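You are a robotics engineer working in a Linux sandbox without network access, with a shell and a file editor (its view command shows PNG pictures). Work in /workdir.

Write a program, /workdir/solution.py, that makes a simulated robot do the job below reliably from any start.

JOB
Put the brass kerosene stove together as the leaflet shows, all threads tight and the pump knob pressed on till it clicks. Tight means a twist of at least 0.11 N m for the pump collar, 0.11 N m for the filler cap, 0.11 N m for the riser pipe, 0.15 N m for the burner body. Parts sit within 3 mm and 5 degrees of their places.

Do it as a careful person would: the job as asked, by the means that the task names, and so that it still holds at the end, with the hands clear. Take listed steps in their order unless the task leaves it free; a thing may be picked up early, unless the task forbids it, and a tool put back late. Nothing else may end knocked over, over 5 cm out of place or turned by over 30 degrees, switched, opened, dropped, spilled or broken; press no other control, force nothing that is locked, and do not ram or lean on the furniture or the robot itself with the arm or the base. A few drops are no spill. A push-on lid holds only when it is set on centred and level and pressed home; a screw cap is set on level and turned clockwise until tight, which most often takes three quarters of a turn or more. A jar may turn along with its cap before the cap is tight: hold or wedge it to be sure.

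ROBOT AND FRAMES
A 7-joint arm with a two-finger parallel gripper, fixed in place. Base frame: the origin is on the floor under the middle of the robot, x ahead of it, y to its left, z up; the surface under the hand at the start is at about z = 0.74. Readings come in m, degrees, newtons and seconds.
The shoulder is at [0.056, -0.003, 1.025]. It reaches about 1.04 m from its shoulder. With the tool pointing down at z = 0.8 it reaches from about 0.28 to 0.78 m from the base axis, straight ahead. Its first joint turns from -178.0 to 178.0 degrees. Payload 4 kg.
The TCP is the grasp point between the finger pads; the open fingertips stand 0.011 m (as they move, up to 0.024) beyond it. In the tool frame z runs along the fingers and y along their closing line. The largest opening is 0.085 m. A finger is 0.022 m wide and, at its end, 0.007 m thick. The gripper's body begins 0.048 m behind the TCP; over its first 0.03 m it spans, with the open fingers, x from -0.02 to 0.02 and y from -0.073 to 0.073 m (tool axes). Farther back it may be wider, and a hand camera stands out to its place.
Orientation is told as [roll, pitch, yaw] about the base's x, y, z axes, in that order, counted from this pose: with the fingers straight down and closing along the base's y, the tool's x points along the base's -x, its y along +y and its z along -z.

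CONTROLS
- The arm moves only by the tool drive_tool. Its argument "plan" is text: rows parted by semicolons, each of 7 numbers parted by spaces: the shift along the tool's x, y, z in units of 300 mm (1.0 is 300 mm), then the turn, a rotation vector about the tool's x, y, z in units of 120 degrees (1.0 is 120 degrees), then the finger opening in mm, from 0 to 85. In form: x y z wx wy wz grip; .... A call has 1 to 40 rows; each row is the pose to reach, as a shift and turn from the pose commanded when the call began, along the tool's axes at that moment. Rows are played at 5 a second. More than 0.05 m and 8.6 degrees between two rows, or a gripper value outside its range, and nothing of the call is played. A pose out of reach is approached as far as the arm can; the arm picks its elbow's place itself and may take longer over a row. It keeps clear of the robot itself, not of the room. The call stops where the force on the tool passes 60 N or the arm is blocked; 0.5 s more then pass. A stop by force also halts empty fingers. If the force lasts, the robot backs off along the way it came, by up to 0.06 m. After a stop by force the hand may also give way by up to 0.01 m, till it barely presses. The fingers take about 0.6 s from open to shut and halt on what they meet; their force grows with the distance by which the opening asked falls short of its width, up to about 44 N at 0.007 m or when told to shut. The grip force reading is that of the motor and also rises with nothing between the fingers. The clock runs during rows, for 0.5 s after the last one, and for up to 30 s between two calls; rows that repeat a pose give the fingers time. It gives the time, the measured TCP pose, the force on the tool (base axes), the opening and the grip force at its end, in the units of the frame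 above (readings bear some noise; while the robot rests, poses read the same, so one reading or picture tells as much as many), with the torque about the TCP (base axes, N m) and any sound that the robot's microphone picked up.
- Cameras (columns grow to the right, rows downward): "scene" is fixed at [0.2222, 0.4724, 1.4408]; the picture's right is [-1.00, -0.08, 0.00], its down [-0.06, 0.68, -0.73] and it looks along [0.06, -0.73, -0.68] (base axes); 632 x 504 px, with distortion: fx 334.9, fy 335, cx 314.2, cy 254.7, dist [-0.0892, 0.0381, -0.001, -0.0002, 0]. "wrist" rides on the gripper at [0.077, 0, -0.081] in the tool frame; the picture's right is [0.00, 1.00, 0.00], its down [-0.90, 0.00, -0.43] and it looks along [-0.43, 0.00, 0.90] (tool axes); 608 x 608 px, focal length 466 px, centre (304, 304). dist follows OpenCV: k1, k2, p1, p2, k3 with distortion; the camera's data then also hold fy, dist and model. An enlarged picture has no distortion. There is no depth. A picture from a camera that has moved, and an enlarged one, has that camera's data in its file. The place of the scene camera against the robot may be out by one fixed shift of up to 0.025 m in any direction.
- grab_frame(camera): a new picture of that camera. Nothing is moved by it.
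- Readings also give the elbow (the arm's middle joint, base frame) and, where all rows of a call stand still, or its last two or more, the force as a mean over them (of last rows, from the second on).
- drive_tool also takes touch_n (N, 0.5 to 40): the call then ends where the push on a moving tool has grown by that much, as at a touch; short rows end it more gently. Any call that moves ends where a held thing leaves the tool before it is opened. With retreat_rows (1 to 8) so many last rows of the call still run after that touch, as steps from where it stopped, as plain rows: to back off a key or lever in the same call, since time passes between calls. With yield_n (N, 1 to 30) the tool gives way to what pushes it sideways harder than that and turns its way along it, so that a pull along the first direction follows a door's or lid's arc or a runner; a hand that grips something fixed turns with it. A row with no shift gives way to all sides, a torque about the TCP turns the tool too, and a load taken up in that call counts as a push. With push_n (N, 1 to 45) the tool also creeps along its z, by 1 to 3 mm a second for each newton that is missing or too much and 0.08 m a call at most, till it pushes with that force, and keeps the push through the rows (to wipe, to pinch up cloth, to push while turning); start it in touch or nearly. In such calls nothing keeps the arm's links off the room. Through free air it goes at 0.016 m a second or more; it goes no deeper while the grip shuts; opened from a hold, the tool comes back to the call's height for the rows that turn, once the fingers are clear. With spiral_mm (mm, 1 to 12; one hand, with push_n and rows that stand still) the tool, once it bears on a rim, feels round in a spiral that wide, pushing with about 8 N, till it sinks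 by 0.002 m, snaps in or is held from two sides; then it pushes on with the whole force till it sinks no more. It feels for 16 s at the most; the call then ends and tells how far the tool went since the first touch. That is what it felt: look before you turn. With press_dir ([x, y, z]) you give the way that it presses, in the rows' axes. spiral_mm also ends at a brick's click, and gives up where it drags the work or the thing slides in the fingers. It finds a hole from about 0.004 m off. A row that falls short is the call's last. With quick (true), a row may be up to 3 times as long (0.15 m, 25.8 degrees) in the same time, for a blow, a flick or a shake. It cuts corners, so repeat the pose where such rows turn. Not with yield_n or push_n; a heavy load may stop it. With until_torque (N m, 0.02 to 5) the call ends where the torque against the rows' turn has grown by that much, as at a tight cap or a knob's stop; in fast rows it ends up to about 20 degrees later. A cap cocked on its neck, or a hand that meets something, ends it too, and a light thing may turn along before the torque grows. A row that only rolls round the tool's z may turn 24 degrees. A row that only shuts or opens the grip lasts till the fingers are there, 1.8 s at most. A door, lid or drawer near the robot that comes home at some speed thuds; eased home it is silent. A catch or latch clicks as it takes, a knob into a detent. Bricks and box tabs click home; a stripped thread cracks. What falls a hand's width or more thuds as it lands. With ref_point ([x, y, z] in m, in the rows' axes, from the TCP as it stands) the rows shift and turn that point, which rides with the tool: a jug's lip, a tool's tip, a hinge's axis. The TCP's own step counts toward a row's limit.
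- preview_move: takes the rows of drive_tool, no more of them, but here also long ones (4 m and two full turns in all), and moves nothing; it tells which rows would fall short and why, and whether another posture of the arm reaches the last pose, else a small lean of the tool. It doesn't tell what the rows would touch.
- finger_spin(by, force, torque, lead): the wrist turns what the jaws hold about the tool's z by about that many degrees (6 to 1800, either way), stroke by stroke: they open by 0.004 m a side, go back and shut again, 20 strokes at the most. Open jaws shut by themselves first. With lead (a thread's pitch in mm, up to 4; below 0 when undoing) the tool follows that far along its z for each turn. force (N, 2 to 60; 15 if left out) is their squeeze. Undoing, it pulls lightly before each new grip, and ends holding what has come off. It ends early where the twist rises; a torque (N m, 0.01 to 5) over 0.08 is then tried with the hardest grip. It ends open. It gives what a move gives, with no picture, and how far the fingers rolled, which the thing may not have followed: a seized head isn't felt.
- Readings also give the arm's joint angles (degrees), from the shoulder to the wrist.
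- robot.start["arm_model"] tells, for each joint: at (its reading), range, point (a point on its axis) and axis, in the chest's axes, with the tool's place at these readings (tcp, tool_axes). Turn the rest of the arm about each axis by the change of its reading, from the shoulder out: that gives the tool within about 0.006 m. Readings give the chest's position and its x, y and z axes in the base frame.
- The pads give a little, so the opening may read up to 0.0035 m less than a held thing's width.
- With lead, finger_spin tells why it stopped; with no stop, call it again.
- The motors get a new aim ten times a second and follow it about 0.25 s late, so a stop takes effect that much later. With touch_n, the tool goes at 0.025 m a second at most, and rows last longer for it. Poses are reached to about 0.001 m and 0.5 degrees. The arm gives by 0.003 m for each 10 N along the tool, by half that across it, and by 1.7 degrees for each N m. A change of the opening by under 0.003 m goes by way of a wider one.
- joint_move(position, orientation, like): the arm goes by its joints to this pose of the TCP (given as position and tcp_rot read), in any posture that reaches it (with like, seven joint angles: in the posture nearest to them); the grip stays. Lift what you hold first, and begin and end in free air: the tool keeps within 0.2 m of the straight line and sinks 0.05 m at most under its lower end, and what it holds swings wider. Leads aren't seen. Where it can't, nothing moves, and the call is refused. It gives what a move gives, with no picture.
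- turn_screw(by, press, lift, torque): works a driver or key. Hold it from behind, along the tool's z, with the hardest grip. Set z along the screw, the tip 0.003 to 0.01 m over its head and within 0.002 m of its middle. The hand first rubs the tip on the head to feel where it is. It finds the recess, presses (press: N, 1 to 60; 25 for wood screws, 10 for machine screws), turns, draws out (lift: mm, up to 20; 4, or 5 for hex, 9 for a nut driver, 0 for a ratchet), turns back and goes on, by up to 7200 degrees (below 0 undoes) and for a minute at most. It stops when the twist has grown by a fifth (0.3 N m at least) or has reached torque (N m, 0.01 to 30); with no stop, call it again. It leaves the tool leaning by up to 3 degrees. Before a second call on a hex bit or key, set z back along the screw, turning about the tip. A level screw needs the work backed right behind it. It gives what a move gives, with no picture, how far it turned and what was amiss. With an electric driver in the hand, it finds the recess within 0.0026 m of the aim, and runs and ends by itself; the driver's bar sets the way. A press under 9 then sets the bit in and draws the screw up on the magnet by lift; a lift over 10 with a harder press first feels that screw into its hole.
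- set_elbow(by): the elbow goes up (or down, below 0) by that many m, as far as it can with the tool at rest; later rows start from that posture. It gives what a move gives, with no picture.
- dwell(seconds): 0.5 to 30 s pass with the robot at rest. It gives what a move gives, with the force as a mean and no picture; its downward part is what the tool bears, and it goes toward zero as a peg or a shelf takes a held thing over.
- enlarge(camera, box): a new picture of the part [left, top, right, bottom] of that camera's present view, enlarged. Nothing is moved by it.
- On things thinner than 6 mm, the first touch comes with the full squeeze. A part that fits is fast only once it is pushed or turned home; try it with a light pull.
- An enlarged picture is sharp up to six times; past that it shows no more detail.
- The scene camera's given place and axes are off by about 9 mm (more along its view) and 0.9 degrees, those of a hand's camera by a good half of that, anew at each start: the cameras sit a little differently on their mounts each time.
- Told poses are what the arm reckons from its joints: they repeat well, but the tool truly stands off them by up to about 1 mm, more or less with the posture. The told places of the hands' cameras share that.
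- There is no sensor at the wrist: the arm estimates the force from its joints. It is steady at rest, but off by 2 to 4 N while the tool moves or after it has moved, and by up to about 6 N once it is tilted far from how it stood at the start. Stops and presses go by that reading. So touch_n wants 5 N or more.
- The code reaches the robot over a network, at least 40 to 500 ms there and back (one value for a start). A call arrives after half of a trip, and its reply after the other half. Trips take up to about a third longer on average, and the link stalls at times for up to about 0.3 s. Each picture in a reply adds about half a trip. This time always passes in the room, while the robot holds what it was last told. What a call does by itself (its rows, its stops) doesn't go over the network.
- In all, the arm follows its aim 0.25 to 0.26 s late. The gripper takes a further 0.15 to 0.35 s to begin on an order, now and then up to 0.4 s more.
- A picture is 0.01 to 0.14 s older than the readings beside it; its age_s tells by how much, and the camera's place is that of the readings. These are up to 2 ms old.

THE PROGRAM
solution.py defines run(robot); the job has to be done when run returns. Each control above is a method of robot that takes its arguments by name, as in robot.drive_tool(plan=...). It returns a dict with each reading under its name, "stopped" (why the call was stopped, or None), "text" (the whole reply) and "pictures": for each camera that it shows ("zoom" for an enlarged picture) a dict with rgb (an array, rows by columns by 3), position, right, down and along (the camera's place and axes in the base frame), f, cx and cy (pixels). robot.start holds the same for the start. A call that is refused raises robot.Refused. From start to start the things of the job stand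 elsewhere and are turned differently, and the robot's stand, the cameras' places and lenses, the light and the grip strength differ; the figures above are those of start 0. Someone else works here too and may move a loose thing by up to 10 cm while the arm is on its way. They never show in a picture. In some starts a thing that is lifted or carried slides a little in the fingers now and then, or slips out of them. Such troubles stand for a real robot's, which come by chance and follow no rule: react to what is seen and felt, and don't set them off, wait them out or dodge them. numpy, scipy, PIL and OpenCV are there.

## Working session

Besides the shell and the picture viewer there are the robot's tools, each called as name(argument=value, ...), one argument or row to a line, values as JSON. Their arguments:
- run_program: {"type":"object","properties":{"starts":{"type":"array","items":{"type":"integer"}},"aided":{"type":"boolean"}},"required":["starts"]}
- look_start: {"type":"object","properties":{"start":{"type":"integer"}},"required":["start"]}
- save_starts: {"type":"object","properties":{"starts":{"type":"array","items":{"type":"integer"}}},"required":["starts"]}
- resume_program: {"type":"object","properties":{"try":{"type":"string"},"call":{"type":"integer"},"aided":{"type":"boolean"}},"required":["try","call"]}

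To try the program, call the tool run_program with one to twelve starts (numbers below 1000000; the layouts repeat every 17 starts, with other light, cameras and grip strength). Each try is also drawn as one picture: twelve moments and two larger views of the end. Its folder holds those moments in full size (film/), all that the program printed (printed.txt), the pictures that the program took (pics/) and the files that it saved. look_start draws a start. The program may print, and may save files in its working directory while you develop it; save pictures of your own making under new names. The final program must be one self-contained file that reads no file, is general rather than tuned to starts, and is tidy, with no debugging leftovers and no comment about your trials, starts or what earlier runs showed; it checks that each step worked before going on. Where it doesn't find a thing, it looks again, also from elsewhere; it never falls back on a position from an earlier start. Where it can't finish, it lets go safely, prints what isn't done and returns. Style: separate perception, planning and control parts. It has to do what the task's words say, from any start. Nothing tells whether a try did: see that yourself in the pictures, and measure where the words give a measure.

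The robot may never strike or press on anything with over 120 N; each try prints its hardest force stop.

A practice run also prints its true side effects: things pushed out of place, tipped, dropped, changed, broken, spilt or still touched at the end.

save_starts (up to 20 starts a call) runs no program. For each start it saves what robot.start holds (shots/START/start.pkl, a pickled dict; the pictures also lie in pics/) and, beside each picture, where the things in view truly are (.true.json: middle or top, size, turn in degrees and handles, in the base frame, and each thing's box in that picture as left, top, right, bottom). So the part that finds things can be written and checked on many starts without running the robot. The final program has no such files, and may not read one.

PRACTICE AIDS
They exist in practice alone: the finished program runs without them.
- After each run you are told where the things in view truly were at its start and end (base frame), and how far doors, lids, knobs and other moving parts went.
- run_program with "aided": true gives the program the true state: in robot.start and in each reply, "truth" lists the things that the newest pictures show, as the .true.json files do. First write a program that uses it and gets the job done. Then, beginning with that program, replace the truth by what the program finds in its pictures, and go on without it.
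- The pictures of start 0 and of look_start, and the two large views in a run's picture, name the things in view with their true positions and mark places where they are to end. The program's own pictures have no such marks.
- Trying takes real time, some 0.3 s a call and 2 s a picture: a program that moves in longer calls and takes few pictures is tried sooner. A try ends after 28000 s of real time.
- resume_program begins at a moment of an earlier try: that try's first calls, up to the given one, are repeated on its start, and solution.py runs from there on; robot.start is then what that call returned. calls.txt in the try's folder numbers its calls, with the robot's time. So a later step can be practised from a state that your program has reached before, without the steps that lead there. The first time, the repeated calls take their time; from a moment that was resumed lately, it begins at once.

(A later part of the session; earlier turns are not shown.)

```bash
cd /workdir && cat src/40_plan.py
```

```text
# ---------------------------------------------------------------------------- planning

SHOULDER = np.array([60.0, 0.0, 1025.0])
UPPER_ARM, FOREARM, HAND = 421, 314, 310
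LENS, GAZE = np.array([77.0, 0.0, -81.0]), np.array([-0.43, 0.0, 0.9])
SURVEY_HEIGHT = 1150


def outward(point):
    return bearing(point - SHOULDER)


def posture(tool):
    """The joint angles that give the tool that pose with the elbow up."""
    def corner(a, b, opposite):
        return math.degrees(math.acos(np.clip((a * a + b * b - opposite ** 2) / (2 * a * b), -1, 1)))

    wrist = apply(tool, -HAND * Z) - SHOULDER
    lift = angle_between(wrist, Z) - corner(UPPER_ARM, length(wrist), FOREARM)
    elbow = 180 - corner(UPPER_ARM, FOREARM, length(wrist))
    rest = inverse(frame(turn=bearing(wrist) * Z) @ frame(turn=(lift + elbow) * Y)) @ tool @ frame(turn=180 * Z)
    twist, bend, roll = Rotation.from_matrix(rest[:3, :3]).as_euler("ZYZ", degrees=True)
    return np.array([bearing(wrist), lift, 0, elbow, -twist, bend, -roll])


def tool_at(joints):
    pose = frame(SHOULDER)
    for twist, bend, link in zip(joints[0:6:2] * (1, -1, -1), joints[1:6:2], (UPPER_ARM, FOREARM, HAND)):
        pose = pose @ frame(turn=twist * Z) @ frame(turn=bend * Y) @ frame(link * Z)
    return pose @ frame(turn=(180 - joints[6]) * Z)


def within_reach(tool, spare=1.0):
    """Whether the arm can take that pose, with that share of the usual margin to its joints' ends."""
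    _, _, _, elbow, twist, bend, roll = np.abs(posture(tool))
    return (3 + 15 * spare < elbow < 145 - 5 * spare and twist < 165 - 45 * spare
            and 12 * spare < bend < 117 - 5 * spare and roll < 175 - 25 * spare)


def relaxed(tool):
    """The pose with the fingertips swung outward as far as it takes to spare a stretched arm or a bent wrist."""
    for _ in range(10):
        joints = posture(tool)
        if joints[3] > 15 and joints[5] < 112:
            break
        tool = turned(tool, origin(tool), polar(4, outward(origin(tool)) - 90))
    return tool


def clearance(tool, opening, obstacles, enough):
    """The least gap between the hand and the obstacle points, up to what is enough."""
    local = (obstacles - origin(tool)) @ tool[:3, :3]
    local = local[(local[:, 2] < fingertip(opening) + enough) & (np.abs(local[:, 1]) < 75 + enough)
                  & (np.abs(local[:, 0] - 22) < 75 + enough)]
    return min(block.distance(local).min(initial=enough) for block in hand_blocks(opening))


def survey_poses():
    rounds = ((380, 25, range(-60, 93, 38)), (580, 35, range(85, -56, -28)))
    return [at_height(hand_pose(SHOULDER + polar(radius, angle), angle, lean), SURVEY_HEIGHT)
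            for radius, lean, angles in rounds for angle in angles]


def viewpoints(target, distance, rolls, obstacles):
    """For about each roll of the hand, if there is one: a free tool pose at which the camera looks at the target."""
    for roll in rolls:
        for share, lean in itertools.product((1, 0.6, 0.3), (0, 10, -10, 20, -20, 30, 40, 50)):
            tool = hand_pose(target, outward(target) + share * roll, lean) @ frame(-LENS - distance * GAZE)
            if within_reach(shifted(tool, 20 * Z)) and clearance(tool, 85, obstacles, 30) >= 30:
                yield tool
                break


def hold(part, heading, lean, grip):
    """The tool's pose in the part's frame when it grips there, with that heading and that lean to the part's axis."""
    sine, cosine = math.sin(math.radians(lean)), math.cos(math.radians(lean))
    aside = 8 * sine if cosine > 0.3 else 0
    depth = part.depth + 5 * (part.slim and abs(lean) > 20)
    beyond = (depth - (11 - abs(aside)) * abs(sine)) / cosine if cosine > 0.3 else 5
    return hand_pose(grip, heading, lean) @ frame((aside, 0, min(beyond, depth) - fingertip(part.width)))


def hold_by_ends(part, roll, lean):
    """The tool's pose in the part's frame when the fingers close along its axis."""
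    beside = frame(part.height / 2 * Z, lean * Z) @ frame(turn=90 * X) @ frame(turn=roll * Z)
    return beside @ frame((7 - fingertip(part.height)) * Z)


def grasps(part, lean):
    """The ways to hold the part with that lean. In the pads' corners, a long part swings unless held by its middle."""
    if part.period or abs(lean) < 28:
        return [hold(part, heading, lean, part.grip) for heading in ((0, 180) if part.period else (0,))]
    if part.height > 100:
        shares = (0.58, 0.7, 0.42) + (0.87, 0.25, 0.07) * (abs(abs(lean) - 90) < 20)
        return [hold(part, 0, lean, share * part.height * Z) for share in shares]
    ways = [hold(part, 0, lean, part.grip - lower * Z) for lower in ((0, 8, 21) if part.slim else (0, 4))]
    if part.height < 70 and part.radius < 20 and 60 < lean < 120:
        ways += [hold_by_ends(part, roll, lean) for roll in (0, 180)]
    return ways


def span(part, grasp):
    """How far apart the fingers are in that grasp."""
    return part.height if abs(grasp[2, 1]) > 0.7 else part.width


def stances(part, pose):
    """The poses that look like that one and have the part's y axis about level, for the fingers to close along it."""
    if tilt_of(pose) < 4:
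        pose = upright(pose, part.grip)
    elif not part.period:
        pose = frame(origin(pose), bearing(pose[:3, 2]) * Z) @ frame(turn=tilt_of(pose) * Y)
    alike = [pose @ frame(turn=angle * Z) for angle in range(0, 360, part.period or 10)]
    return [pose for pose in alike if abs(pose[2, 1]) < 0.36]


def resting_places(part, place):
    """Lists of poses in which the part can be put on the table there, the more upright ones first."""
    rests = [rest for rest in part.rests() if has_heading(part, rest) or not part.peg]
    if not part.period:
        tipped = frame(turn=60 * Y)
        rests.insert(2, shifted(tipped, (TABLE - apply(tipped, part.skin())[:, 2].min()) * Z))
    for rest in rests:
        headings = range(0, part.period or 360, 20) if has_heading(part, rest) else [0]
        yield turns(shifted(rest, (place - part.middle(rest)) * (1, 1, 0)), headings, part.height / 2 * Z)


def lowest(tool, blocks):
    return min(apply(tool, block.corners)[:, 2].min() for block in blocks)


def off_the_table(pose, grasp, openings):
    """The grasp, drawn back as far as keeps the fingertips off the table with the part at that pose."""
    tool = pose @ grasp
    below = TABLE + 1 - min(lowest(tool, finger_blocks(opening)) for opening in openings)
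    up = unit(Z - tool[2, 1] * tool[:3, 1])
    return inverse(pose) @ shifted(tool, max(below, 0) * up / max(up[2], 0.5))


def hand_outline(opening, load=np.zeros((0, 3))):
    return np.concatenate([block.corners for block in hand_blocks(opening)] + [load])


def safe_height(tool, outline, obstacles, berth=50):
    """The least height of the tool at which the outline passes over all that is within `berth` of it."""
    offsets = outline @ tool[:3, :3].T
    away = length(obstacles[:, :2] - tool[:2, 3]).astype(int)
    tops = np.full(2000, TABLE + 30)
    np.maximum.at(tops, away.clip(0, 1999), obstacles[:, 2])
    return (np.maximum.accumulate(tops)[(length(offsets[:, :2]) + berth).astype(int)] - offsets[:, 2]).max() + 20


def bite(part, grasp):
    """Over what length the pads touch the part."""
    x, _, z = apply(inverse(grasp), part.waist()).T
    return np.count_nonzero((np.abs(x) < 11) & (np.abs(z - fingertip(span(part, grasp)) + 15) < 15))


def comfort(part, pose, grasp, opening):
    """How well a grasp of the part at that pose suits the fingers and the arm, from 0 to 1."""
    tool, firm = pose @ grasp, ramp(bite(part, grasp), 2, min(9, len(part.waist())))
    lean = 180 - tilt_of(tool)
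    if lean > 68 or not firm or not within_reach(tool) or lowest(tool, hand_blocks(opening)[4:]) < TABLE + 8:
        return 0
    slack = ramp(opening - span(part, grasp), -2, 14)
    return firm * slack * (1 - abs(posture(tool)[6]) / 400) * (1 - lean / 75) * (1 - abs(tool[2, 1]))


def room(part, pose, grasp, opening, obstacles):
    """How freely the hand gets there from above, from 0 to 1."""
    tool, outline = pose @ grasp, hand_outline(opening, apply(inverse(grasp), part.skin(20)))
    gap = min(clearance(shifted(tool, rise * Z), opening, obstacles, 8) for rise in (0, 25))
    above = max(safe_height(tool, outline, obstacles), tool[2, 3] + part.entry + 35)
    return ramp(gap, 1, 8) * within_reach(at_height(tool, above))


def easiest(part, choices, obstacles, to_beat=0):
    """The best of the (pose, grasp, opening) choices, with its ease in front; None if none is better than that."""
    best = None
    for ease, choice in sorted(((comfort(part, *choice), choice) for choice in choices), key=lambda rated: -rated[0]):
        if ease > to_beat and (ease := ease * room(part, *choice, obstacles)) > to_beat:
            to_beat, best = ease, (ease, *choice)
    return best


def choices_for(part, poses, grasp, slacks=(12,)):
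    width = span(part, grasp)
    return [(stance, off_the_table(stance, grasp, (width, width + slack)), min(width + slack, 85))
            for pose in poses for stance in stances(part, pose) for slack in slacks]


@dataclass
class Transfer:
    source: np.ndarray       # the part's pose where it is taken
    target: np.ndarray       # and where it is set down
    grasp: np.ndarray        # the tool's pose in the part's frame
    opening: float           # of the fingers before they shut
    ease: float


def plan_transfer(part, start, targets, obstacles):
    """The easiest way to bring the part from that pose to one of the target poses, or None."""
    best, plan = 0, None
    for lean in sorted(range(-176, 177, 8), key=lambda angle: abs(angle - 1)):
        if best > max(0.15, 0.7 * (1 - abs(lean) / 90)):
            break
        for grasp in grasps(part, lean):
            taking = easiest(part, choices_for(part, [start], grasp, (22, 12, 7)), obstacles, best)
            setting = taking and easiest(part, choices_for(part, targets, taking[2]), obstacles, best)
            if not setting:
                continue
            (_, source, _, opening), (_, target, grasp, _) = taking, setting
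            outline = hand_outline(opening, apply(inverse(grasp), part.skin(20)))
            way = route(source @ grasp, target @ grasp, posture(source @ grasp)[6], outline, obstacles)
            if all(within_reach(tool, spare=0.3) for tool in way):
                best = min(taking[0], setting[0])
                plan = Transfer(source, target, grasp, opening, best)
    return plan


def choose_transfer(part, scene):
    """To its seat if that can be done in one go; else to a free place on the table, where it will lie better."""
    obstacles, seat = scene.obstacles(part), scene.seat(part)
    if plan := plan_transfer(part, part.pose, [seat], obstacles):
        return plan
    for rests in resting_places(part, free_place(scene, part)):
        onward = [getattr(plan_transfer(part, rest, [seat], obstacles), "ease", 0) for rest in rests]
        handy = [rest for rest, ease in zip(rests, onward) if ease >= 0.6 * max(onward)]
        if plan := plan_transfer(part, part.pose, handy, obstacles):
            return plan
    return None


def free_place(scene, part):
    """A roomy spot within easy reach, well between places where things have stood on the table."""
    def worth(spot):
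        return min(length((obstacles - spot)[:, :2]).min(), 130) - abs(length((spot - SHOULDER)[:2]) - 480) / 4

    obstacles = scene.obstacles(part)[::5]
    return max((sum(places) / 3 for places in itertools.combinations_with_replacement(scene.places, 3)), key=worth)


def route(start, goal, wrist_angle, outline, obstacles):
    """Tool poses from start to goal: up, straight across over the things on the way, and down."""
    ends = start, goal
    rolls = [wrap(heading_of(end) - outward(origin(end))) for end in ends]
    rolls[0] = wrist_angle + wrap(rolls[0] - wrist_angle)
    leans = [frame(turn=-heading_of(end) * Z) @ shifted(end, -origin(end)) for end in ends]
    nearest = min(260, *(length((origin(end) - SHOULDER)[:2]) for end in ends))
    count = math.ceil(max(length(origin(goal) - origin(start)) / 20, abs(rolls[1] - rolls[0]) / 20, 1))
    poses = []
    for share in np.linspace(0, 1, count + 1):
        place = origin(blend(start, goal, share))
        place += polar(max(0, nearest - length((place - SHOULDER)[:2])), outward(place))
        heading = outward(place) + rolls[0] + share * (rolls[1] - rolls[0])
        poses.append(frame(place, heading * Z) @ blend(*leans, share))
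    for _ in range(2):
        heights = np.array([max(pose[2, 3], safe_height(pose, outline, obstacles)) for pose in poses])
        heights = np.minimum(np.maximum.accumulate(heights), np.maximum.accumulate(heights[::-1])[::-1])
        poses = [relaxed(at_height(pose, height)) for pose, height in zip(poses, heights)]
    return [*poses, goal]
```

```bash
cd /workdir && cat src/50_control.py src/60_job.py
```

```text
# ---------------------------------------------------------------------------- control

class Trouble(Exception):
    """A step didn't go as planned."""


def paced(poses, step):
    """Poses along the path that lie at most `step` mm and 8 degrees apart."""
    ways = [inverse(a) @ b for a, b in itertools.pairwise(poses)]
    marks = np.cumsum([0] + [max(length(origin(way)) / step, length(turn_of(way)) / 8, 1e-6) for way in ways])
    places = np.interp(np.linspace(0, marks[-1], math.ceil(marks[-1]) + 1)[1:-1], marks, range(len(poses)))
    return [blend(poses[int(at)], poses[int(at) + 1], at % 1) for at in places] + [poses[-1]]


class Arm:
    """The robot's controls and readings, in mm and in the base frame."""
    LEVEL = np.diag([-1.0, 1.0, -1.0])

    def __init__(self, robot):
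        self.robot, self.opening, self.clicked, self.mount = robot, 85, False, np.eye(4)
        self.note(robot.start)
        self.first_view = View(robot.start["pictures"]["wrist"], self.mount, self.pose, self.width)

    def note(self, reply):
        self.pose = frame(1000 * np.array(reply["position"]))
        self.pose[:3, :3] = Rotation.from_euler("xyz", reply["tcp_rot"], degrees=True).as_matrix() @ self.LEVEL
        self.joints, self.width = np.array(reply["joint angles"], float), 1000 * reply["grip_width"]

    def call(self, control, **arguments):
        try:
            reply = getattr(self.robot, control)(**arguments)
        except self.robot.Refused as refusal:
            raise Trouble(f"the robot refused {control}: {refusal}") from refusal
        if "position" in reply:
            self.note(reply)
        self.clicked |= bool(re.search("^heard.*(snap|click)", reply["text"], re.MULTILINE))
        return reply

    def look(self, at=None):
        """A picture of the wrist camera, enlarged round the points `at` if they are given."""
        if at is None:
            picture = self.call("grab_frame", camera="wrist")["pictures"]["wrist"]
        else:
            pixels = self.first_view.project(apply(self.first_view.tool @ inverse(self.pose), at))
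            side = len(self.first_view.rgb)
            half = int(np.clip(np.ptp(pixels, axis=0).max() / 2 + 30, 70, side / 2))
            middle = ((pixels.min(0) + pixels.max(0)) / 2).clip(half, side - half).astype(int)
            box = np.concatenate([middle - half, middle + half]).tolist()
            picture = self.call("enlarge", camera="wrist", box=box)["pictures"]["zoom"]
        return View(picture, self.mount, self.pose, self.width)

    def drive(self, poses, **options):
        """Plays the poses as rows, until they end or a call is stopped; returns the last reply."""
        while True:
            ways = itertools.takewhile(lambda way: length(turn_of(way)) < 165, inverse(self.pose) @ poses[:40])
            rows = [(*origin(way) / 300, *turn_of(way) / 120, self.opening) for way in ways]
            reply = self.call("drive_tool", plan=";".join(" ".join(f"{x:.6f}" for x in row) for row in rows), **options)
            poses = poses[len(rows):]
            if "left the tool" in (reply["stopped"] or ""):
                raise Trouble("it slipped from the fingers")
            if reply["stopped"] or not poses:
                return reply
            poses[:1] = paced([self.pose, poses[0]], 25)

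    def follow(self, *poses, step=40):
        goal = poses[-1]
        reply = self.drive(paced([self.pose, *poses], step) + [goal])
        if not reply["stopped"] and 3 < length(origin(self.pose) - origin(goal)) < 20:
            reply = self.drive(paced([self.pose, goal], step) + [goal])
        if reply["stopped"] or length(origin(self.pose) - origin(goal)) > 6:
            raise Trouble(f"the hand didn't get there: {reply['stopped'] or 'out of reach'}")

    def rise(self, by):
        self.drive(paced([self.pose, shifted(self.pose, by * Z)], 15))

    def settle(self, pose, point=(0, 0, 0)):
        """Takes out what that point of the tool's frame stands aside from its place at the pose."""
        for allowed in np.arange(0.5, 1.05, 0.1):
            miss = (apply(pose, point) - apply(self.pose, point)) * (1, 1, 0)
            if length(miss) > allowed:
                self.follow(shifted(self.pose, 0.5 * miss))

    def feel(self, *poses, step=1.5, force=7):
        """Goes slowly along the poses until something is touched; tells whether it was."""
        return bool(self.drive(paced([self.pose, *poses], step), touch_n=force)["stopped"])

    def spiral(self):
        """Feels round for the hole while pressing lightly down."""
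        self.drive([self.pose] * 5, push_n=10, spiral_mm=3, press_dir=(-self.pose[2, :3]).tolist())

    def spin(self, by, torque):
        """Screws until the twist rises or the turn is made: how far the fingers rolled, and whether it rose."""
        rolled = 0
        for _ in range(4):
            reply = self.call("finger_spin", by=math.copysign(min(abs(by) - rolled, 1800), by), force=20,
                              torque=torque, lead=math.copysign(PITCH, by))
            rolled += abs(reply.get("fingers rolled", 0))
            if reply["stopped"] or rolled > abs(by) - 10:
                break
        return rolled, "torque asked" in (reply["stopped"] or "")

    def grip(self, opening):
        self.opening = min(opening, 85)
        self.drive([self.pose])

    def swing(self, pose):
        """Goes by the joints, high in free air, to the pose with the elbow up."""
        start, end = self.joints, posture(pose)
        for joints in np.linspace(start, end, math.ceil(np.abs(end - start)[:6].max() / 45) + 1)[1:]:
            tool = tool_at(joints)
            angles = Rotation.from_matrix(tool[:3, :3] @ self.LEVEL).as_euler("xyz", degrees=True)
            reply = self.call("joint_move", position=(origin(tool) / 1000).tolist(), orientation=angles.tolist(),
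                              like=joints.tolist())
            if reply["stopped"]:
                raise Trouble(f"the arm was stopped: {reply['stopped']}")

    def raise_elbow(self):
        if abs(self.joints[2]) > 35:
            self.call("set_elbow", by=0.2)


# ---------------------------------------------------------------------------- the job

class Job:
    def __init__(self, robot):
        self.arm, self.scene = Arm(robot), Scene()
        self.held, self.in_hand = None, None    # the part between the fingers, and its pose in the tool's frame
        self.last_rest = None                   # where the part at hand was last known to be at rest

    # Getting about and looking.

    def travel(self, goal):
        arm = self.arm
        load = [apply(self.in_hand, self.held.skin(20))] if self.held else []
        outline = hand_outline(max(arm.width, arm.opening), *load)
        arm.raise_elbow()
        arm.follow(*route(arm.pose, goal, arm.joints[6], outline, self.scene.obstacles(self.held)),
                   step=25 if self.held else 40)
        arm.raise_elbow()

    def survey(self):
        """Pictures of the whole table from high above."""
        arm, poses, views = self.arm, survey_poses(), []
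        arm.opening = 85
        if self.scene.known():
            self.travel(min(poses, key=lambda pose: length(origin(pose) - origin(arm.pose))))
        else:
            arm.rise(SURVEY_HEIGHT - arm.pose[2, 3])
        for pose in poses:
            with contextlib.suppress(Trouble):
                arm.swing(pose)
                views.append(arm.look())
        return views

    def look_round(self, target, distance, rolls, at=None):
        views = []
        for pose in viewpoints(target, distance, rolls, self.scene.obstacles(self.held)):
            self.travel(pose)
            if not self.held and self.arm.opening < 85:
                self.arm.grip(85)
            views.append(self.arm.look(at))
        return views

    def get_ready(self):
        """Finds the tank, calibrates the camera on it, and finds everything else."""
        scene, tank = self.scene, self.scene.tank
        views = self.survey()
        if not scene.find_tank(views):
            raise Trouble("the tank isn't to be seen")
        colours = ColourMap(views, tank.middle(), 560)
        for thing in (scene.leaflet, scene.block):
            scene.find(thing, colours)
        close = [*self.look_round(tank.middle(), 350, (-120, 0, 120)),
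                 *self.look_round(tank.middle(), 240, (120, 0, -120))]
        if scene.calibrate(tank.pose, close) < 3:
            raise Trouble("the tank isn't made out from close by")
        colours = ColourMap(views, tank.middle(), 560)
        for thing in scene.loose():
            scene.find(thing, colours)

    def colour_maps(self, thing):
        """Ever wider looks for a thing: round its last place, round the tank, and all over the table."""
        tank = self.scene.tank
        places = [(*other.middle()[:2], TABLE) for other in (thing, tank) if other.pose is not None]
        for place, rolls in zip(np.array(places), ((-120, 0, 120), (140, 50, -50, -140))):
            if views := self.look_round(place, 400, rolls):
                yield ColourMap(views, place, 300)
        if not self.held:
            yield ColourMap(self.survey(), tank.middle(), 600)

    def look_closely(self, part, guess):
        bounds = part.middle(guess) + (part.extent + 10) * np.array([X, Y, Z, -X, -Y, -Z])
        views = self.look_round(part.middle(guess), 260, (-80, 0, 80), bounds)
        return self.scene.make_out(part, guess, views) if views else (0, guess)

    def search_part(self, part, guesses):
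        """Looks closely at one likely place after another, until the part is clearly seen; tells whether it is."""
        scene, best = self.scene, (self.scene.MADE_OUT, None)
        suspects = (pose for colours in self.colour_maps(part) for pose in scene.suspects(part, colours)[:3])
        for guess in itertools.chain(guesses, suspects):
            best = max(best, self.look_closely(part, guess), key=lambda match: match[0])
            if best[0] > scene.FOUND:
                break
        if best[1] is not None:
            part.pose = best[1]
        return best[1] is not None

    def search(self, thing, guesses=()):
        """Finds a thing anew. The tank and the peg block may have been moved; a part may also have fallen."""
        if thing in self.scene.parts:
            found = self.search_part(thing, guesses)
        else:
            found = any(self.scene.find(thing, colours) for colours in self.colour_maps(thing))
        if not found:
            raise Trouble(f"the {thing.name} isn't to be seen")

    # Taking a part.

    def approach(self, part):
        """Brings the open hand over the part and makes sure that it is there; returns what is planned for it."""
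        arm, scene = self.arm, self.scene
        thing = scene.block if part in scene.pegged else part
        for again in range(3):
            if again or part.pose is None:
                self.search(thing)
            self.last_rest, plan = part.pose, choose_transfer(part, scene)
            if not plan:
                raise Trouble(f"the hand can't get at the {part.name}")
            arm.opening = plan.opening
            self.travel(shifted(plan.source @ plan.grasp, 50 * Z))
            if scene.track(thing, [arm.look(), arm.look(part.points())]):
                plan.source = part.pose @ inverse(self.last_rest) @ plan.source
                return plan
        raise Trouble(f"the {part.name} isn't where it seemed to be")

    def grasp(self, part, plan):
        arm, take = self.arm, plan.source @ plan.grasp
        arm.follow(shifted(take, 35 * Z), step=15)
        if arm.feel(take, step=4, force=10):
            raise Trouble(f"the fingers met something on their way to the {part.name}")
        arm.settle(take)
        arm.grip(0)
        if abs(arm.width - span(part, plan.grasp) + 1) > 3.2:
            raise Trouble(f"the fingers missed the {part.name}")
        centring = -(inverse(arm.pose) @ take)[1, 3] * Y
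        self.held, self.in_hand = part, shifted(inverse(arm.pose) @ plan.source, centring)
        self.scene.pegged.discard(part)
        arm.follow(shifted(arm.pose, 50 * Z), step=10)

    def fetch(self, part):
        """Takes the part so that it can go on its seat; returns the tool's pose for that."""
        for _ in range(4):
            plan = self.approach(part)
            self.grasp(part, plan)
            if part.is_at(self.scene.seat(part), plan.target):
                return plan.target @ plan.grasp
            self.set_down(plan.target @ plan.grasp)
            self.search(part, [part.pose])
        raise Trouble(f"the {part.name} won't stand up")

    def set_down(self, tool):
        part = self.held
        self.travel(shifted(tool, 35 * Z))
        self.arm.feel(shifted(tool, -3 * Z))
        self.release()
        self.last_rest = part.pose
        self.arm.rise(45)

    def put_aside(self, part):
        """Sets the held part down on the table, as nearly at rest as the grasp allows."""
        for targets in resting_places(part, free_place(self.scene, part)):
            if best := easiest(part, choices_for(part, targets, inverse(self.in_hand)), self.scene.obstacles(part)):
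                return self.set_down(best[1] @ best[2])
        raise Trouble(f"there is no place to put the {part.name} down")

    def release(self):
        part, self.held = self.held, None
        part.pose = self.arm.pose @ self.in_hand
        self.arm.grip(span(part, inverse(self.in_hand)) + 12)

    # Putting it on the stove.

    def tool_for(self, foot):
        """The tool pose, with about the present heading, that holds the part upright with its foot there."""
        pose = upright(self.arm.pose @ self.in_hand)
        if self.held.period:
            turn = turn_of(inverse(pose) @ self.scene.tank.pose)[2]
            pose = pose @ frame(turn=math.remainder(turn, self.held.period) * Z)
        return shifted(pose, foot - origin(pose)) @ inverse(self.in_hand)

    def aim(self, part, put):
        """Holds the part beside and above its seat and measures both. `put` is in the tank's frame."""
        arm, scene = self.arm, self.scene
        back = 0 if part.period else max(part.radius, 15)
        for again in range(3):
            if again:
                self.search(scene.tank)
            tool = scene.tank.pose @ put
            self.travel(shifted(tool, polar(-back, heading_of(tool), part.entry + 35)))
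            part.pose = arm.pose @ self.in_hand
            mouth = apply(scene.seat(part), circle(14, part.entry, 10)[0])
            wide, close = arm.look(), arm.look(np.concatenate([part.points(), mouth]))
            if not scene.track_held(part, close):
                raise Trouble(f"the {part.name} isn't made out between the fingers")
            self.in_hand = inverse(close.tool) @ part.pose
            if scene.track(scene.tank, [wide, close]):
                if part.on_rod:
                    scene.track_seated(scene.rod, [close])
                return
        raise Trouble("the tank isn't where it seemed to be")

    def lower(self, part):
        """Feels the part down onto its seat; tells whether it got there."""
        arm, home = self.arm, origin(self.scene.seat(part))
        rod = self.scene.rod
        mouth = apply(rod.pose, rod.height * Z) if part.on_rod else home + part.entry * Z
        halts = [mouth + 4 * Z] + [home + 14 * Z] * (part.entry > 40 and not part.slim)
        arm.follow(at_height(self.tool_for(mouth), arm.pose[2, 3]), step=15)
        for halt, step in zip(halts, (4, 1.5)):
            tool = self.tool_for(halt)
            if arm.feel(at_height(arm.pose, tool[2, 3] + 12), tool, step=step):
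                break
            arm.settle(tool, origin(self.in_hand))
        for again in range(3):
            if again:
                arm.spiral()
            if not arm.feel(shifted(arm.pose, -(self.gap(part) + 8) * Z)):
                return False
            if self.gap(part) < (8 if part.slim else 2.8) or part.clicks and arm.clicked:
                return True
        return False

    def gap(self, part):
        """How far the held part still is above where it comes to rest."""
        return (self.arm.pose @ self.in_hand - self.scene.seat(part))[2, 3] - THREAD_DEPTH * bool(part.twist)

    def insert(self, part, tool):
        arm, put = self.arm, inverse(self.scene.tank.pose) @ tool
        arm.clicked = False
        for _ in range(3):
            self.aim(part, put)
            if self.lower(part):
                return
            rest = arm.pose
            if arm.feel(shifted(rest, (part.entry + 20 - self.gap(part)) * Z), step=3, force=9):
                arm.feel(rest)
                return
        raise Trouble(f"the {part.name} doesn't go onto its seat")

    def press_home(self, part):
        for force in (15, 25, 40):
            self.arm.feel(shifted(self.arm.pose, -15 * Z), force=force)
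            if self.arm.clicked:
                return
        raise Trouble(f"the {part.name} didn't click")

    def tighten(self, part):
        """Screws the part down; a thread that binds early or never gets tight is undone again."""
        arm = self.arm
        tool = frame(origin(self.scene.seat(part)) + THREAD_DEPTH * Z) @ hold(part, heading_of(arm.pose), 0, part.grip)
        arm.follow(tool, step=5)
        arm.settle(tool)
        rolled, tight = arm.spin(1800, part.twist)
        if not tight or rolled < 0.6 * 360 * THREAD_DEPTH / PITCH:
            arm.spin(-rolled - 120, 2 * part.twist)
            raise Trouble(f"the thread of the {part.name} didn't take")

    def inspect(self, part):
        arm, scene = self.arm, self.scene
        if not (scene.track_seated(part, [arm.look(part.points())])
                or scene.track_seated(part, self.look_round(part.middle(), 230, (-60, 60), part.points()))):
            raise Trouble(f"the {part.name} isn't seen on its seat")

    def put_on(self, part):
        """A thread is checked by its turns and its torque, the knob by its click, any other part by a look."""
        self.insert(part, self.fetch(part))
        if part.clicks:
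            self.press_home(part)
        self.release()
        if part.twist:
            self.tighten(part)
        self.arm.rise(45)
        if part.fastened:
            part.pose = self.scene.seat(part)
        else:
            self.inspect(part)

    # Getting over troubles.

    def recover(self, part):
        """Gets the hand empty and clear, and finds out where the part is now."""
        arm, scene = self.arm, self.scene
        if self.held and arm.width > 2:
            self.put_aside(part)
        else:
            if self.held:
                self.release()
            arm.grip(max(arm.opening, arm.width + 8))
            arm.rise(40)
        if part in scene.pegged:
            self.search(scene.block)
            scene.pegged.discard(part)
            self.last_rest = part.pose
        places = [] if self.last_rest is None else [self.last_rest, scene.seat(part)]
        self.search(part, [pose for pose in places if length((part.middle(pose) - part.middle())[:2]) < 25])
        if part.peg and part.is_at(scene.block.pose @ frame(part.peg), part.pose):
            scene.pegged.add(part)

    def install(self, part):
        self.last_rest = part.pose
        for again in range(8):
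            try:
                if again:
                    self.recover(part)
                if not again or part.fastened or not part.is_at(self.scene.seat(part), part.pose):
                    self.put_on(part)
                self.scene.mounted.append(part)
                return
            except Trouble as trouble:
                print(f"Trouble with the {part.name}: {trouble}.")
        raise Trouble(f"the {part.name} couldn't be put on")

    def withdraw(self):
        """Lowers whatever is still held until it rests, lets go, and lifts the hand clear."""
        arm = self.arm
        if self.held:
            arm.feel(at_height(arm.pose, TABLE), step=4)
            self.release()
        arm.rise(max(TABLE + 330 - arm.pose[2, 3], 0))


def run(robot):
    job = Job(robot)
    try:
        job.get_ready()
        for part in job.scene.parts:
            job.install(part)
        print("The stove is put together.")
    except Trouble as trouble:
        left = [part.name for part in job.scene.parts if part not in job.scene.mounted]
        print(f"Stopped, since {trouble}. Not put on: {', '.join(left)}.")
    finally:
        with contextlib.suppress(Trouble):
            job.withdraw()
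```

```bash
cd /workdir && cat dev/hook.py dev/mk.py dev/t.py dev/x3.py dev/a6.py dev/ev.py; ls runs | tail -40
```

```text
# ======== development hook
import pickle,time,os,glob,traceback
np.set_printoptions(precision=1,suppress=True,linewidth=200)
class DEV: n=0; truth={}; views=[]; job=None; t0=time.time(); obs=[]
def log(*a):
    with open('log.txt','a') as f: print(DEV.n,*a,file=f)
_SKIP=('time','position','tcp_rot','ft_force','ft_torque','grip_width','gripper_force','joint angles','elbow','chest position','chest axes',"joints allow a turn about the tool's z of",'mean force')
_call=Arm.call
def call(self,control,**k):
    try: r=_call(self,control,**k)
    except Trouble as t: log('   !',str(t)[:150]); raise
    DEV.n+=1
    if r.get('truth'):
        for n in {t['name'] for t in r['truth']}:
            new=[t for t in r['truth'] if t['name']==n]; o=DEV.truth.get(n); DEV.truth[n]=new
            if o and n not in('idli plate','stove leg') and new[0]['foot_top_z'][0]<.75 and length(np.subtract(o[0]['centre'],new[0]['centre']))>.004: log('TRUE MOVE',n,o[0]['centre'],new[0]['centre'],'yaw',o[0]['yaw'],new[0]['yaw'],'tilt',new[0]['tilt'])
    if control not in('grab_frame','enlarge'):
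        ex=[l.replace('the force on the tool changed by as much as was asked','touch').split('; the commanded')[0] for l in r['text'].split('\n') if l.split(':')[0] not in _SKIP]
        log('   .',control[:5],{a:b for a,b in k.items() if a in('touch_n','push_n','spiral_mm','by')} or '',r.get('time'),origin(self.pose),np.array(r['tcp_rot']),'F',np.array(r['ft_force']),'w',round(self.width,1),'j',self.joints[[2,6]].round(),ex or '')
    return r
Arm.call=call
_look=Arm.look
def look(self,*a,**k):
    v=_look(self,*a,**k); v.n=DEV.n
    pickle.dump(dict(rgb=cv2.imencode('.png',v.rgb)[1],focal=v.focal,centre=v.centre,told=v.told,tool=v.tool,opening=v.opening,mount=v.mount.copy(),truth=dict(DEV.truth),state=state(DEV.job)),open(f'v{DEV.n:04d}.pkl','wb'))
    return v
Arm.look=look
def things(sc): return [sc.tank,sc.block,sc.leaflet,*sc.parts]
def state(job):
    sc=job.scene; ix=sc.parts.index
    return dict(places=sc.places,poses=[t.pose for t in things(sc)],pegged=[ix(p) for p in sc.pegged],mounted=[ix(p) for p in sc.mounted],mount=job.arm.mount.copy(),seats=[p.seat for p in sc.parts],opening=job.arm.opening)
def restore(sc,s):
    for t,p in zip(things(sc),s['poses']): t.pose=p
    for t,p in zip(sc.parts[10:13],s['seats'][10:13]): t.seat=p
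    sc.places=s.get('places',[]); sc.pegged={sc.parts[i] for i in s['pegged']}; sc.mounted=[sc.parts[i] for i in s['mounted']]
def err(t):
    T=DEV.truth.get({'tank':'stove tank'}.get(t.name,t.name))
    if not T or t.pose is None: return ''
    k=t.skin(); c=apply(t.pose,(k.min(0)+k.max(0))/2*((1,1,1) if t.period else (0,0,1)))
    b=min(T,key=lambda b:length(np.array(b['centre'])*1000-c))
    return f"err {c-np.array(b['centre'])*1000} tilt {angle_between(t.pose[:3,2],Z):.1f}/{b['tilt']}"
def spy(cls,name):
    f=getattr(cls,name)
    def g(self,*a,**k):
        t=a[0] if a and isinstance(a[0],Thing) else None; p0=None if t is None else t.pose; c=time.process_time()
        if cls is Job: log('>',name,t.name if t else '')
        try: r=f(self,*a,**k)
        except Trouble as e:
            if not hasattr(e,'told'): log('TROUBLE in',name,e); e.told=1
            raise
        if name=='make_out':
            t.pose=r[1]; log(' < make_out',t.name,f'{r[0]:.2f}',t.middle().round(),err(t),[v.n for v in a[2]]); t.pose=p0; pickle.dump((a[1],r[1],[v.n for v in a[2]],self.parts.index(t)),open(f'm{DEV.n:04d}.pkl','wb'))
        elif t is not None and t.pose is not None and cls is Scene:
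            x=''
            V=[a[1]] if isinstance(a[1],View) else a[1]
            if isinstance(V,list) and V: x=f'sup {support(t,t.pose,V,self.known(t))[0]:.2f} v{[v.n for v in V]}'
            log(' <',name,t.name,r if np.size(r)<4 else '',origin(t.pose),'d',origin(t.pose)-origin(p0) if p0 is not None else '',x,err(t),f'{time.process_time()-c:.1f}s')
        return r
    setattr(cls,name,g)
for _n in [n for n in vars(Scene) if n.startswith(('track','find','make_out'))]: spy(Scene,_n)
for _n in [n for n,f in vars(Job).items() if callable(f) and n[0]!='_' and n not in('travel','tool_for','install','gap')]: spy(Job,_n)
_init=Job.__init__
def init(self,robot): _init(self,robot); DEV.job=self
Job.__init__=init
_install=Job.install
def install(self,part,*a):
    if part in self.scene.mounted and DEV.n==0 or (ONLY and part.name not in ONLY): return
    pickle.dump(state(self),open(f's{DEV.n:04d}.pkl','wb')); log('=====',part.name,round(time.time()-DEV.t0))
    return _install(self,part,*a)
Job.install=install
_ready=Job.get_ready
def ready(self):
    if not STATE: _ready(self); log('mount',origin(self.arm.mount),turn_of(self.arm.mount)); return
    s=pickle.loads(bytes.fromhex(STATE)); restore(self.scene,s); self.arm.mount[:]=s['mount']; self.arm.opening=s['opening']
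Job.get_ready=ready
_ainit=Arm.__init__
def ainit(self,robot):
    if 'wrist' not in (robot.start.get('pictures') or {}): robot.start['pictures']=robot.grab_frame(camera='wrist')['pictures']
    _ainit(self,robot)
Arm.__init__=ainit
_run=run
def run(robot):
    try: _run(robot)
    except Exception as e: DEV.job.arm.look(); robot.grab_frame(camera='scene'); print(repr(e)[:150],[(f.name,f.lineno) for f in traceback.extract_tb(e.__traceback__) if f.name!='g'][-3:])
"""mk.py [final] [state=runs/x/s0001.pkl] [only=a,b]"""
import sys,glob
A=dict(a.split('=') if '=' in a else (a,1) for a in sys.argv[1:])
s=''.join(open(f).read().rstrip('\n')+'\n\n\n' for f in sorted(glob.glob('/workdir/src/*.py'))).rstrip('\n')+'\n'
if 'final' not in A:
    s+=f"\nSTATE={open(A['state'],'rb').read().hex() if 'state' in A else ''!r}\nONLY={A['only'].split(',') if 'only' in A else []}\n"+open('/workdir/dev/hook.py').read()
    if 'extra' in A: s+=open(A['extra']).read()
compile(s,'s','exec'); open('/workdir/solution.py','w').write(s)
import glob,sys,json,pickle,time,os
sys.path.append('/workdir/dev')
exec(''.join(open(f).read() for f in sorted(glob.glob('/workdir/src/*.py'))))
from sv import survey,truth
from mont import mont
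np.set_printoptions(precision=2,suppress=True,linewidth=170)
def old(run,n,mount,kind=None):
    f=glob.glob(f'/workdir/runs/{run}_start9/pics/{n:03d}_*.png')[0]
    d=json.load(open(f.replace('.png','.json'))); d['rgb']=cv2.imread(f)[:,:,::-1].copy()
    s=[s for s in pickle.load(open(f'/workdir/runs/{run}_start9/shots.pkl','rb')) if np.allclose(s['pic']['position'],d['position'],atol=2e-4)]
    T=np.eye(4); w=85
    if s: T[:3,:3]=s[0]['R']; T[:3,3]=s[0]['p']*1000; w=s[0].get('w',.085)*1000
    return View(d,mount,T,w)
def draw(view,items,others=(),k=1,gamma=1.4,crop=False,spacing=5):
    im=(255*(view.rgb[:,:,::-1]/255.)**(1/gamma)).astype(np.uint8); im=cv2.resize(im,None,fx=k,fy=k,interpolation=cv2.INTER_CUBIC); U=[]
    for t,pose in items:
        p,_=visible_edges(t,pose,view,others,spacing)
        for u in (view.project(apply(pose,p))+.5)*k-.5:
            cv2.circle(im,tuple((u*16).round().astype(int)),14,(0,255,0),-1,cv2.LINE_AA,4); U.append(u)
    if crop and U:
        U=np.array(U); c=(U.min(0)+U.max(0))/2; h=int(np.ptp(U,axis=0).max()*0.6+8); im=cv2.getRectSubPix(im,(2*h,2*h),tuple(c.round()-.5))
    return im
def corners(t,obs,shapes=None,R=2.0,zs=True,others=()):
    """obs: [(view,pose)]; best (r,z) per crease"""
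    for si,sh in enumerate(t.shapes):
        if not isinstance(sh,Lathe) or (shapes and si not in shapes): continue
        out=[]
        for r,z in sh.creases:
            dr,dz=np.meshgrid(np.arange(-R,R+.01,.05),np.arange(-R*2,R*2+.01,.1) if zs else [0.]); dr=dr.ravel(); dz=dz.ravel(); sc=0; n=0
            for v,pose in obs:
                T=pose@sh.pose; p,tg=circle(r,z,r/10); w=apply(T,p); ok=v.shows(w)&~hidden_by(t.shapes,pose,w,origin(v.pose))
                if not ok.any(): continue
                p,tg=p[ok],tg[ok]; nn=edge_pixels(v,T,p,tg)[1]; o=np.cross(tg,Z)
                u=v.project(apply(T,p+o*dr[:,None,None]+Z*dz[:,None,None]))
                g=length(sample(v.smooth(1),u+nn*.7)-sample(v.smooth(1),u-nn*.7)); sc=sc+np.sqrt(g).sum(1); n+=len(p)
            if n: k=np.argmax(sc); out.append(f'({r:g},{z:g})->({r+dr[k]:.2f},{z+dz[k]:.1f}) {sc[k]/n:.2f}')
        print(t.name,si,' '.join(out))
def rd(run): return glob.glob(f'/workdir/runs/{run}')[0] if 'start' in run else glob.glob('/workdir/runs/%03d_start%s'%(int(run.split('_')[0]),run.split('_')[1]))[0]
def load(run,n,mount=None):
    d=pickle.load(open(f'{rd(run)}/v{n:04d}.pkl','rb')); v=View.__new__(View)
    v.rgb=cv2.imdecode(d['rgb'],1); v.log=np.log(v.rgb.astype(np.float32)+8); v.cache={}; v.n=n
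    for k in ('focal','centre','told','tool','opening','mount','truth','state'): setattr(v,k,d[k])
    if mount is not None: v.mount=mount
    return v
def scene_of(v):
    sc=Scene(); s=v.state
    for t,p in zip([sc.tank,sc.block,sc.leaflet,*sc.parts],s['poses']): t.pose=p
    for t,p in zip(sc.parts[10:13],s['seats'][10:13]): t.seat=p
    sc.places=s.get('places',[]); sc.pegged={sc.parts[i] for i in s['pegged']}; sc.mounted=[sc.parts[i] for i in s['mounted']]
    return sc
def true_pose(v,t):
    k=t.skin(); c=apply(t.pose,(k.min(0)+k.max(0))/2*((1,1,1) if t.period else (0,0,1)))
    b=min(v.truth[{'tank':'stove tank'}.get(t.name,t.name)],key=lambda b:length(np.array(b['centre'])*1000-c))
    return shifted(t.pose,np.array(b['centre'])*1000-c)
def show(ims,cols=2,size=600):
    ims=[cv2.resize(i,(size,size),interpolation=cv2.INTER_AREA) for i in ims]; ims+=[ims[0]*0]*(-len(ims)%cols)
    cv2.imwrite('/workdir/view/a.png',np.vstack([np.hstack(ims[i:i+cols]) for i in range(0,len(ims),cols)]))

# recovery practice: parts are let go once at a random moment of their carry
import random
DROP=float(os.environ.get('DROP',0.5)); _dropped=set(); _travel=Job.travel
def travel(self,goal):
    part,arm=self.held,self.arm
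    if part and part not in _dropped:
        _dropped.add(part)
        if random.random()<DROP:
            outline=hand_outline(arm.width,apply(self.in_hand,part.skin(20)))
            P=paced([arm.pose,*route(arm.pose,goal,arm.joints[6],outline,self.scene.obstacles(part))],25)[:36]; k=random.randrange(int(len(P)*.75)); P=(P+[P[-1]]*4)[:k+4]
            rows=[(*origin(w)/300,*turn_of(w)/120,0 if i<k else part.width+10) for i,w in enumerate(inverse(arm.pose)@P)]
            arm.call('drive_tool',plan=';'.join(' '.join(f'{x:.6f}' for x in r) for r in rows)); arm.width=0; log('NOTE injected drop',part.name)
            raise Trouble('injected')
    return _travel(self,goal)
Job.travel=travel
_inst=Job.install
def install(self,part):
    try: _inst(self,part)
    except (Trouble,StopIteration) as e:
        log('NOTE GAVE UP',part.name); self.arm.call('grab_frame',camera='scene'); log('NOTE',[(t['centre'],t['tilt']) for t in DEV.truth[part.name]]); self.withdraw(); part.pose=None
        skip={'riser pipe':'spirit cup,burner body,burner thimble,flame cap,wind shield','pump rod':'pump collar,pump knob','spirit cup':'burner body,burner thimble,flame cap,wind shield','burner body':'burner thimble,flame cap','stove leg':'pan ring'}.get(part.name,'').split(',')
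        ONLY[:]=[p.name for p in self.scene.parts if p.name not in skip and (not ONLY or p.name in ONLY)]
Job.install=install
_rec=Job.recover; _fails={}
def recover(self,part):
    if _fails.get(part,0)>=1: raise StopIteration
    try: _rec(self,part)
    except Trouble as e:
        _fails[part]=_fails.get(part,0)+("to be seen" in str(e)); raise
Job.recover=recover
exec(open('/workdir/dev/t.py').read())
for k in map(int,sys.argv[1:]):
    sc=Scene(); S=survey(k); TR={t['name']:t for t in truth(S)}; t0=time.time()
    M,p=np.load(f'dev/cal/{k}.npy'); V=[View(s['pic'],M,s['tool'],s['w']*1000) for s in S]; sc.tank.pose=p
    cm=ColourMap(V,origin(p),560); out=''
    for t in sc.loose():
        if not sc.find(t,cm): out+=f' {t.name}:MISSING'; continue
        if t.name not in TR: continue
        e=length((t.middle()-np.array(TR[t.name]['centre'])*1000)[:2]); m=merit(t,t.pose,showing(V,t,t.pose),sc.known(t))
        if e>(25 if t.period in(120,360) else 3) or m<.52: out+=f' {t.name}:e{e:.0f},m{m:.2f}'
    e=length((sc.rod.middle()-np.array(TR['pump rod']['centre'])*1000)[:2]) if sc.rod.pose is not None else 99
    print(k,out,'FLIP'*int(e>5),round(time.time()-t0),flush=True)
import sys,glob,re,numpy as np
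for d in sorted(sum([glob.glob('/workdir/runs/%03d_start%s'%(int(a.split('_')[0]),(a.split('_')+['*'])[1])) for a in sys.argv[1:]],[])):
    L=open(d+'/log.txt').read().split('\n'); print('##',d[14:],'rolled',[int(float(x)) for x in re.findall(r'rolled: ([-\d.]+)',' '.join(L))]); part=''
    for l in L:
        l=re.sub(r' +',' ',l).replace('[ ','[').replace(' ]',']')
        if '=====' in l: part=l.split('= ')[1].rsplit(' ',1)[0]
        m=re.search(r'< track.* d \[([^\]]*)\] sup ([-\d.]+)',l); n=l.split(' ')[0]
        if m:
            dd=np.array(m[1].split(),float)
            if np.hypot(*dd[:2])>3 or abs(dd[2])>3 or float(m[2])<0.42 or 'False' in l: print(' ',re.sub(r'True \[[^\]]*\] | [\d.]+s$|track_?| v\[.*?\]','',l)[:150])
        elif 'spiral' in l: print(' ',n,part,'spiral',l.split('touch: ')[-1][:60])
        elif re.search('TRUE|TROUBLE|  !| ! |NOTE|make_out',l) and 'aim injected' not in l: print(' ',l[:150])
        elif ' . ' in l and re.search(r"heard(?!: snap|: thud)|stopped(?! in row \d+: touch|: the twist)|reach",l) and 'set_e' not in l: print(' ',n,part,l[l.index("['"):][:150] if "['" in l else l[-150:])
016_start180
016_start181
016_start182
016_start183
016_start184
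016_start185
016_start186
017_start0
017_start6
018_start0
019_start0
019_start6
020_start6
021_start6
022_start6
023_start6
024_start1
024_start2
024_start4
024_start5
024_start7
024_start8
025_start0
025_start13
025_start3
025_start4
025_start5
025_start9
026_start1
026_start10
026_start11
026_start2
026_start6
026_start7
027_start18
027_start20
028_start21
028_start23
028_start26
028_start28
```

```bash
cd /workdir && cat dev/sv.py dev/ed.py dev/lg.sh dev/v.py && ls runs/028_start23 | head -30 && ls runs | head -60 && df -h /workdir | tail -1
```

```text
import pickle,glob,numpy as np
def survey(k):
    return pickle.load(open(glob.glob(f'/workdir/runs/01[56]_start{170+k}/survey.pkl')[0],'rb'))
def truth(S):
    T={}
    for s in S:
        for t in s['truth'] or []: T[(t['name'],tuple(np.round(t['centre'],2)))]=t
    return list(T.values())
import re
def sub(f,a,b):
    f='/workdir/src/'+f+'.py'; s=open(f).read(); assert s.count(a)==1,(f,a,s.count(a)); open(f,'w').write(s.replace(a,b))
def fn(f,name,new):
    """replace a def (method or function) by new text"""
    f='/workdir/src/'+f+'.py'; s=open(f).read(); m=list(re.finditer(r'^( *)def '+name+r'\(.*\n(?:(?:\1 .*)?\n)*',s,re.M)); assert len(m)==1,(name,len(m)); m=m[0]
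    gap='\n'*(len(m.group(0))-len(m.group(0).rstrip('\n')))
    open(f,'w').write(s[:m.start()]+(new.strip('\n')+gap if new else '')+s[m.end():])
#!/bin/bash
# lg.sh run from-pattern [all]
f=$(ls -d /workdir/runs/$(printf %03d ${1%_*})_start${1#*_})/log.txt
sed -n "/$2/,\$p" $f | if [ -z "$3" ]; then grep -v "drive  [0-9].*\] $\|\. joint.*\] $\|set_e"; else cat; fi | sed 's/True \[[^]]*\]//; s/  */ /g; s/\[ /[/g; s/ \]/]/g; s/ [0-9.]*s$//' | cut -c1-${W:-200}
exec(open('/workdir/dev/t.py').read())
I=[]; size=int(os.environ.get('S',500))
for a in sys.argv[1:]:
    r,n=a.rstrip('r').split(':'); v=load(r,int(n)); sc=scene_of(v)
    I.append(draw(v,[] if a[-1]=='r' else [(t,t.pose) for t in sc.known()],sc.known(),spacing=9))
show(I,min(len(I),int(os.environ.get('C',3))),size)
calls.txt
film
film.png
log.txt
m0164.pkl
m0184.pkl
m0219.pkl
m0227.pkl
m0236.pkl
m0244.pkl
m0252.pkl
m0262.pkl
m0271.pkl
m0294.pkl
m0302.pkl
m0329.pkl
m0350.pkl
m0415.pkl
m0448.pkl
m0499.pkl
pics
printed.txt
s0040.pkl
s0059.pkl
s0081.pkl
s0100.pkl
s0120.pkl
s0138.pkl
s0204.pkl
s0304.pkl
002_start1
003_start9
004_start9
005_start9
006_start9
007_start9
008_start9
009_start9
010_start9
011_start9
012_start9
013_start9
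014_start170
014_start171
014_start172
014_start173
015_start170
015_start171
015_start172
015_start173
015_start174
015_start175
015_start176
015_start177
015_start178
016_start179
016_start180
016_start181
016_start182
016_start183
016_start184
016_start185
016_start186
017_start0
017_start6
018_start0
019_start0
019_start6
020_start6
021_start6
022_start6
023_start6
024_start1
024_start2
024_start4
024_start5
024_start7
024_start8
025_start0
025_start13
025_start3
025_start4
025_start5
025_start9
026_start1
026_start10
026_start11
026_start2
026_start6
026_start7
/dev/vda        252G  4.9G   77G   6% /
```

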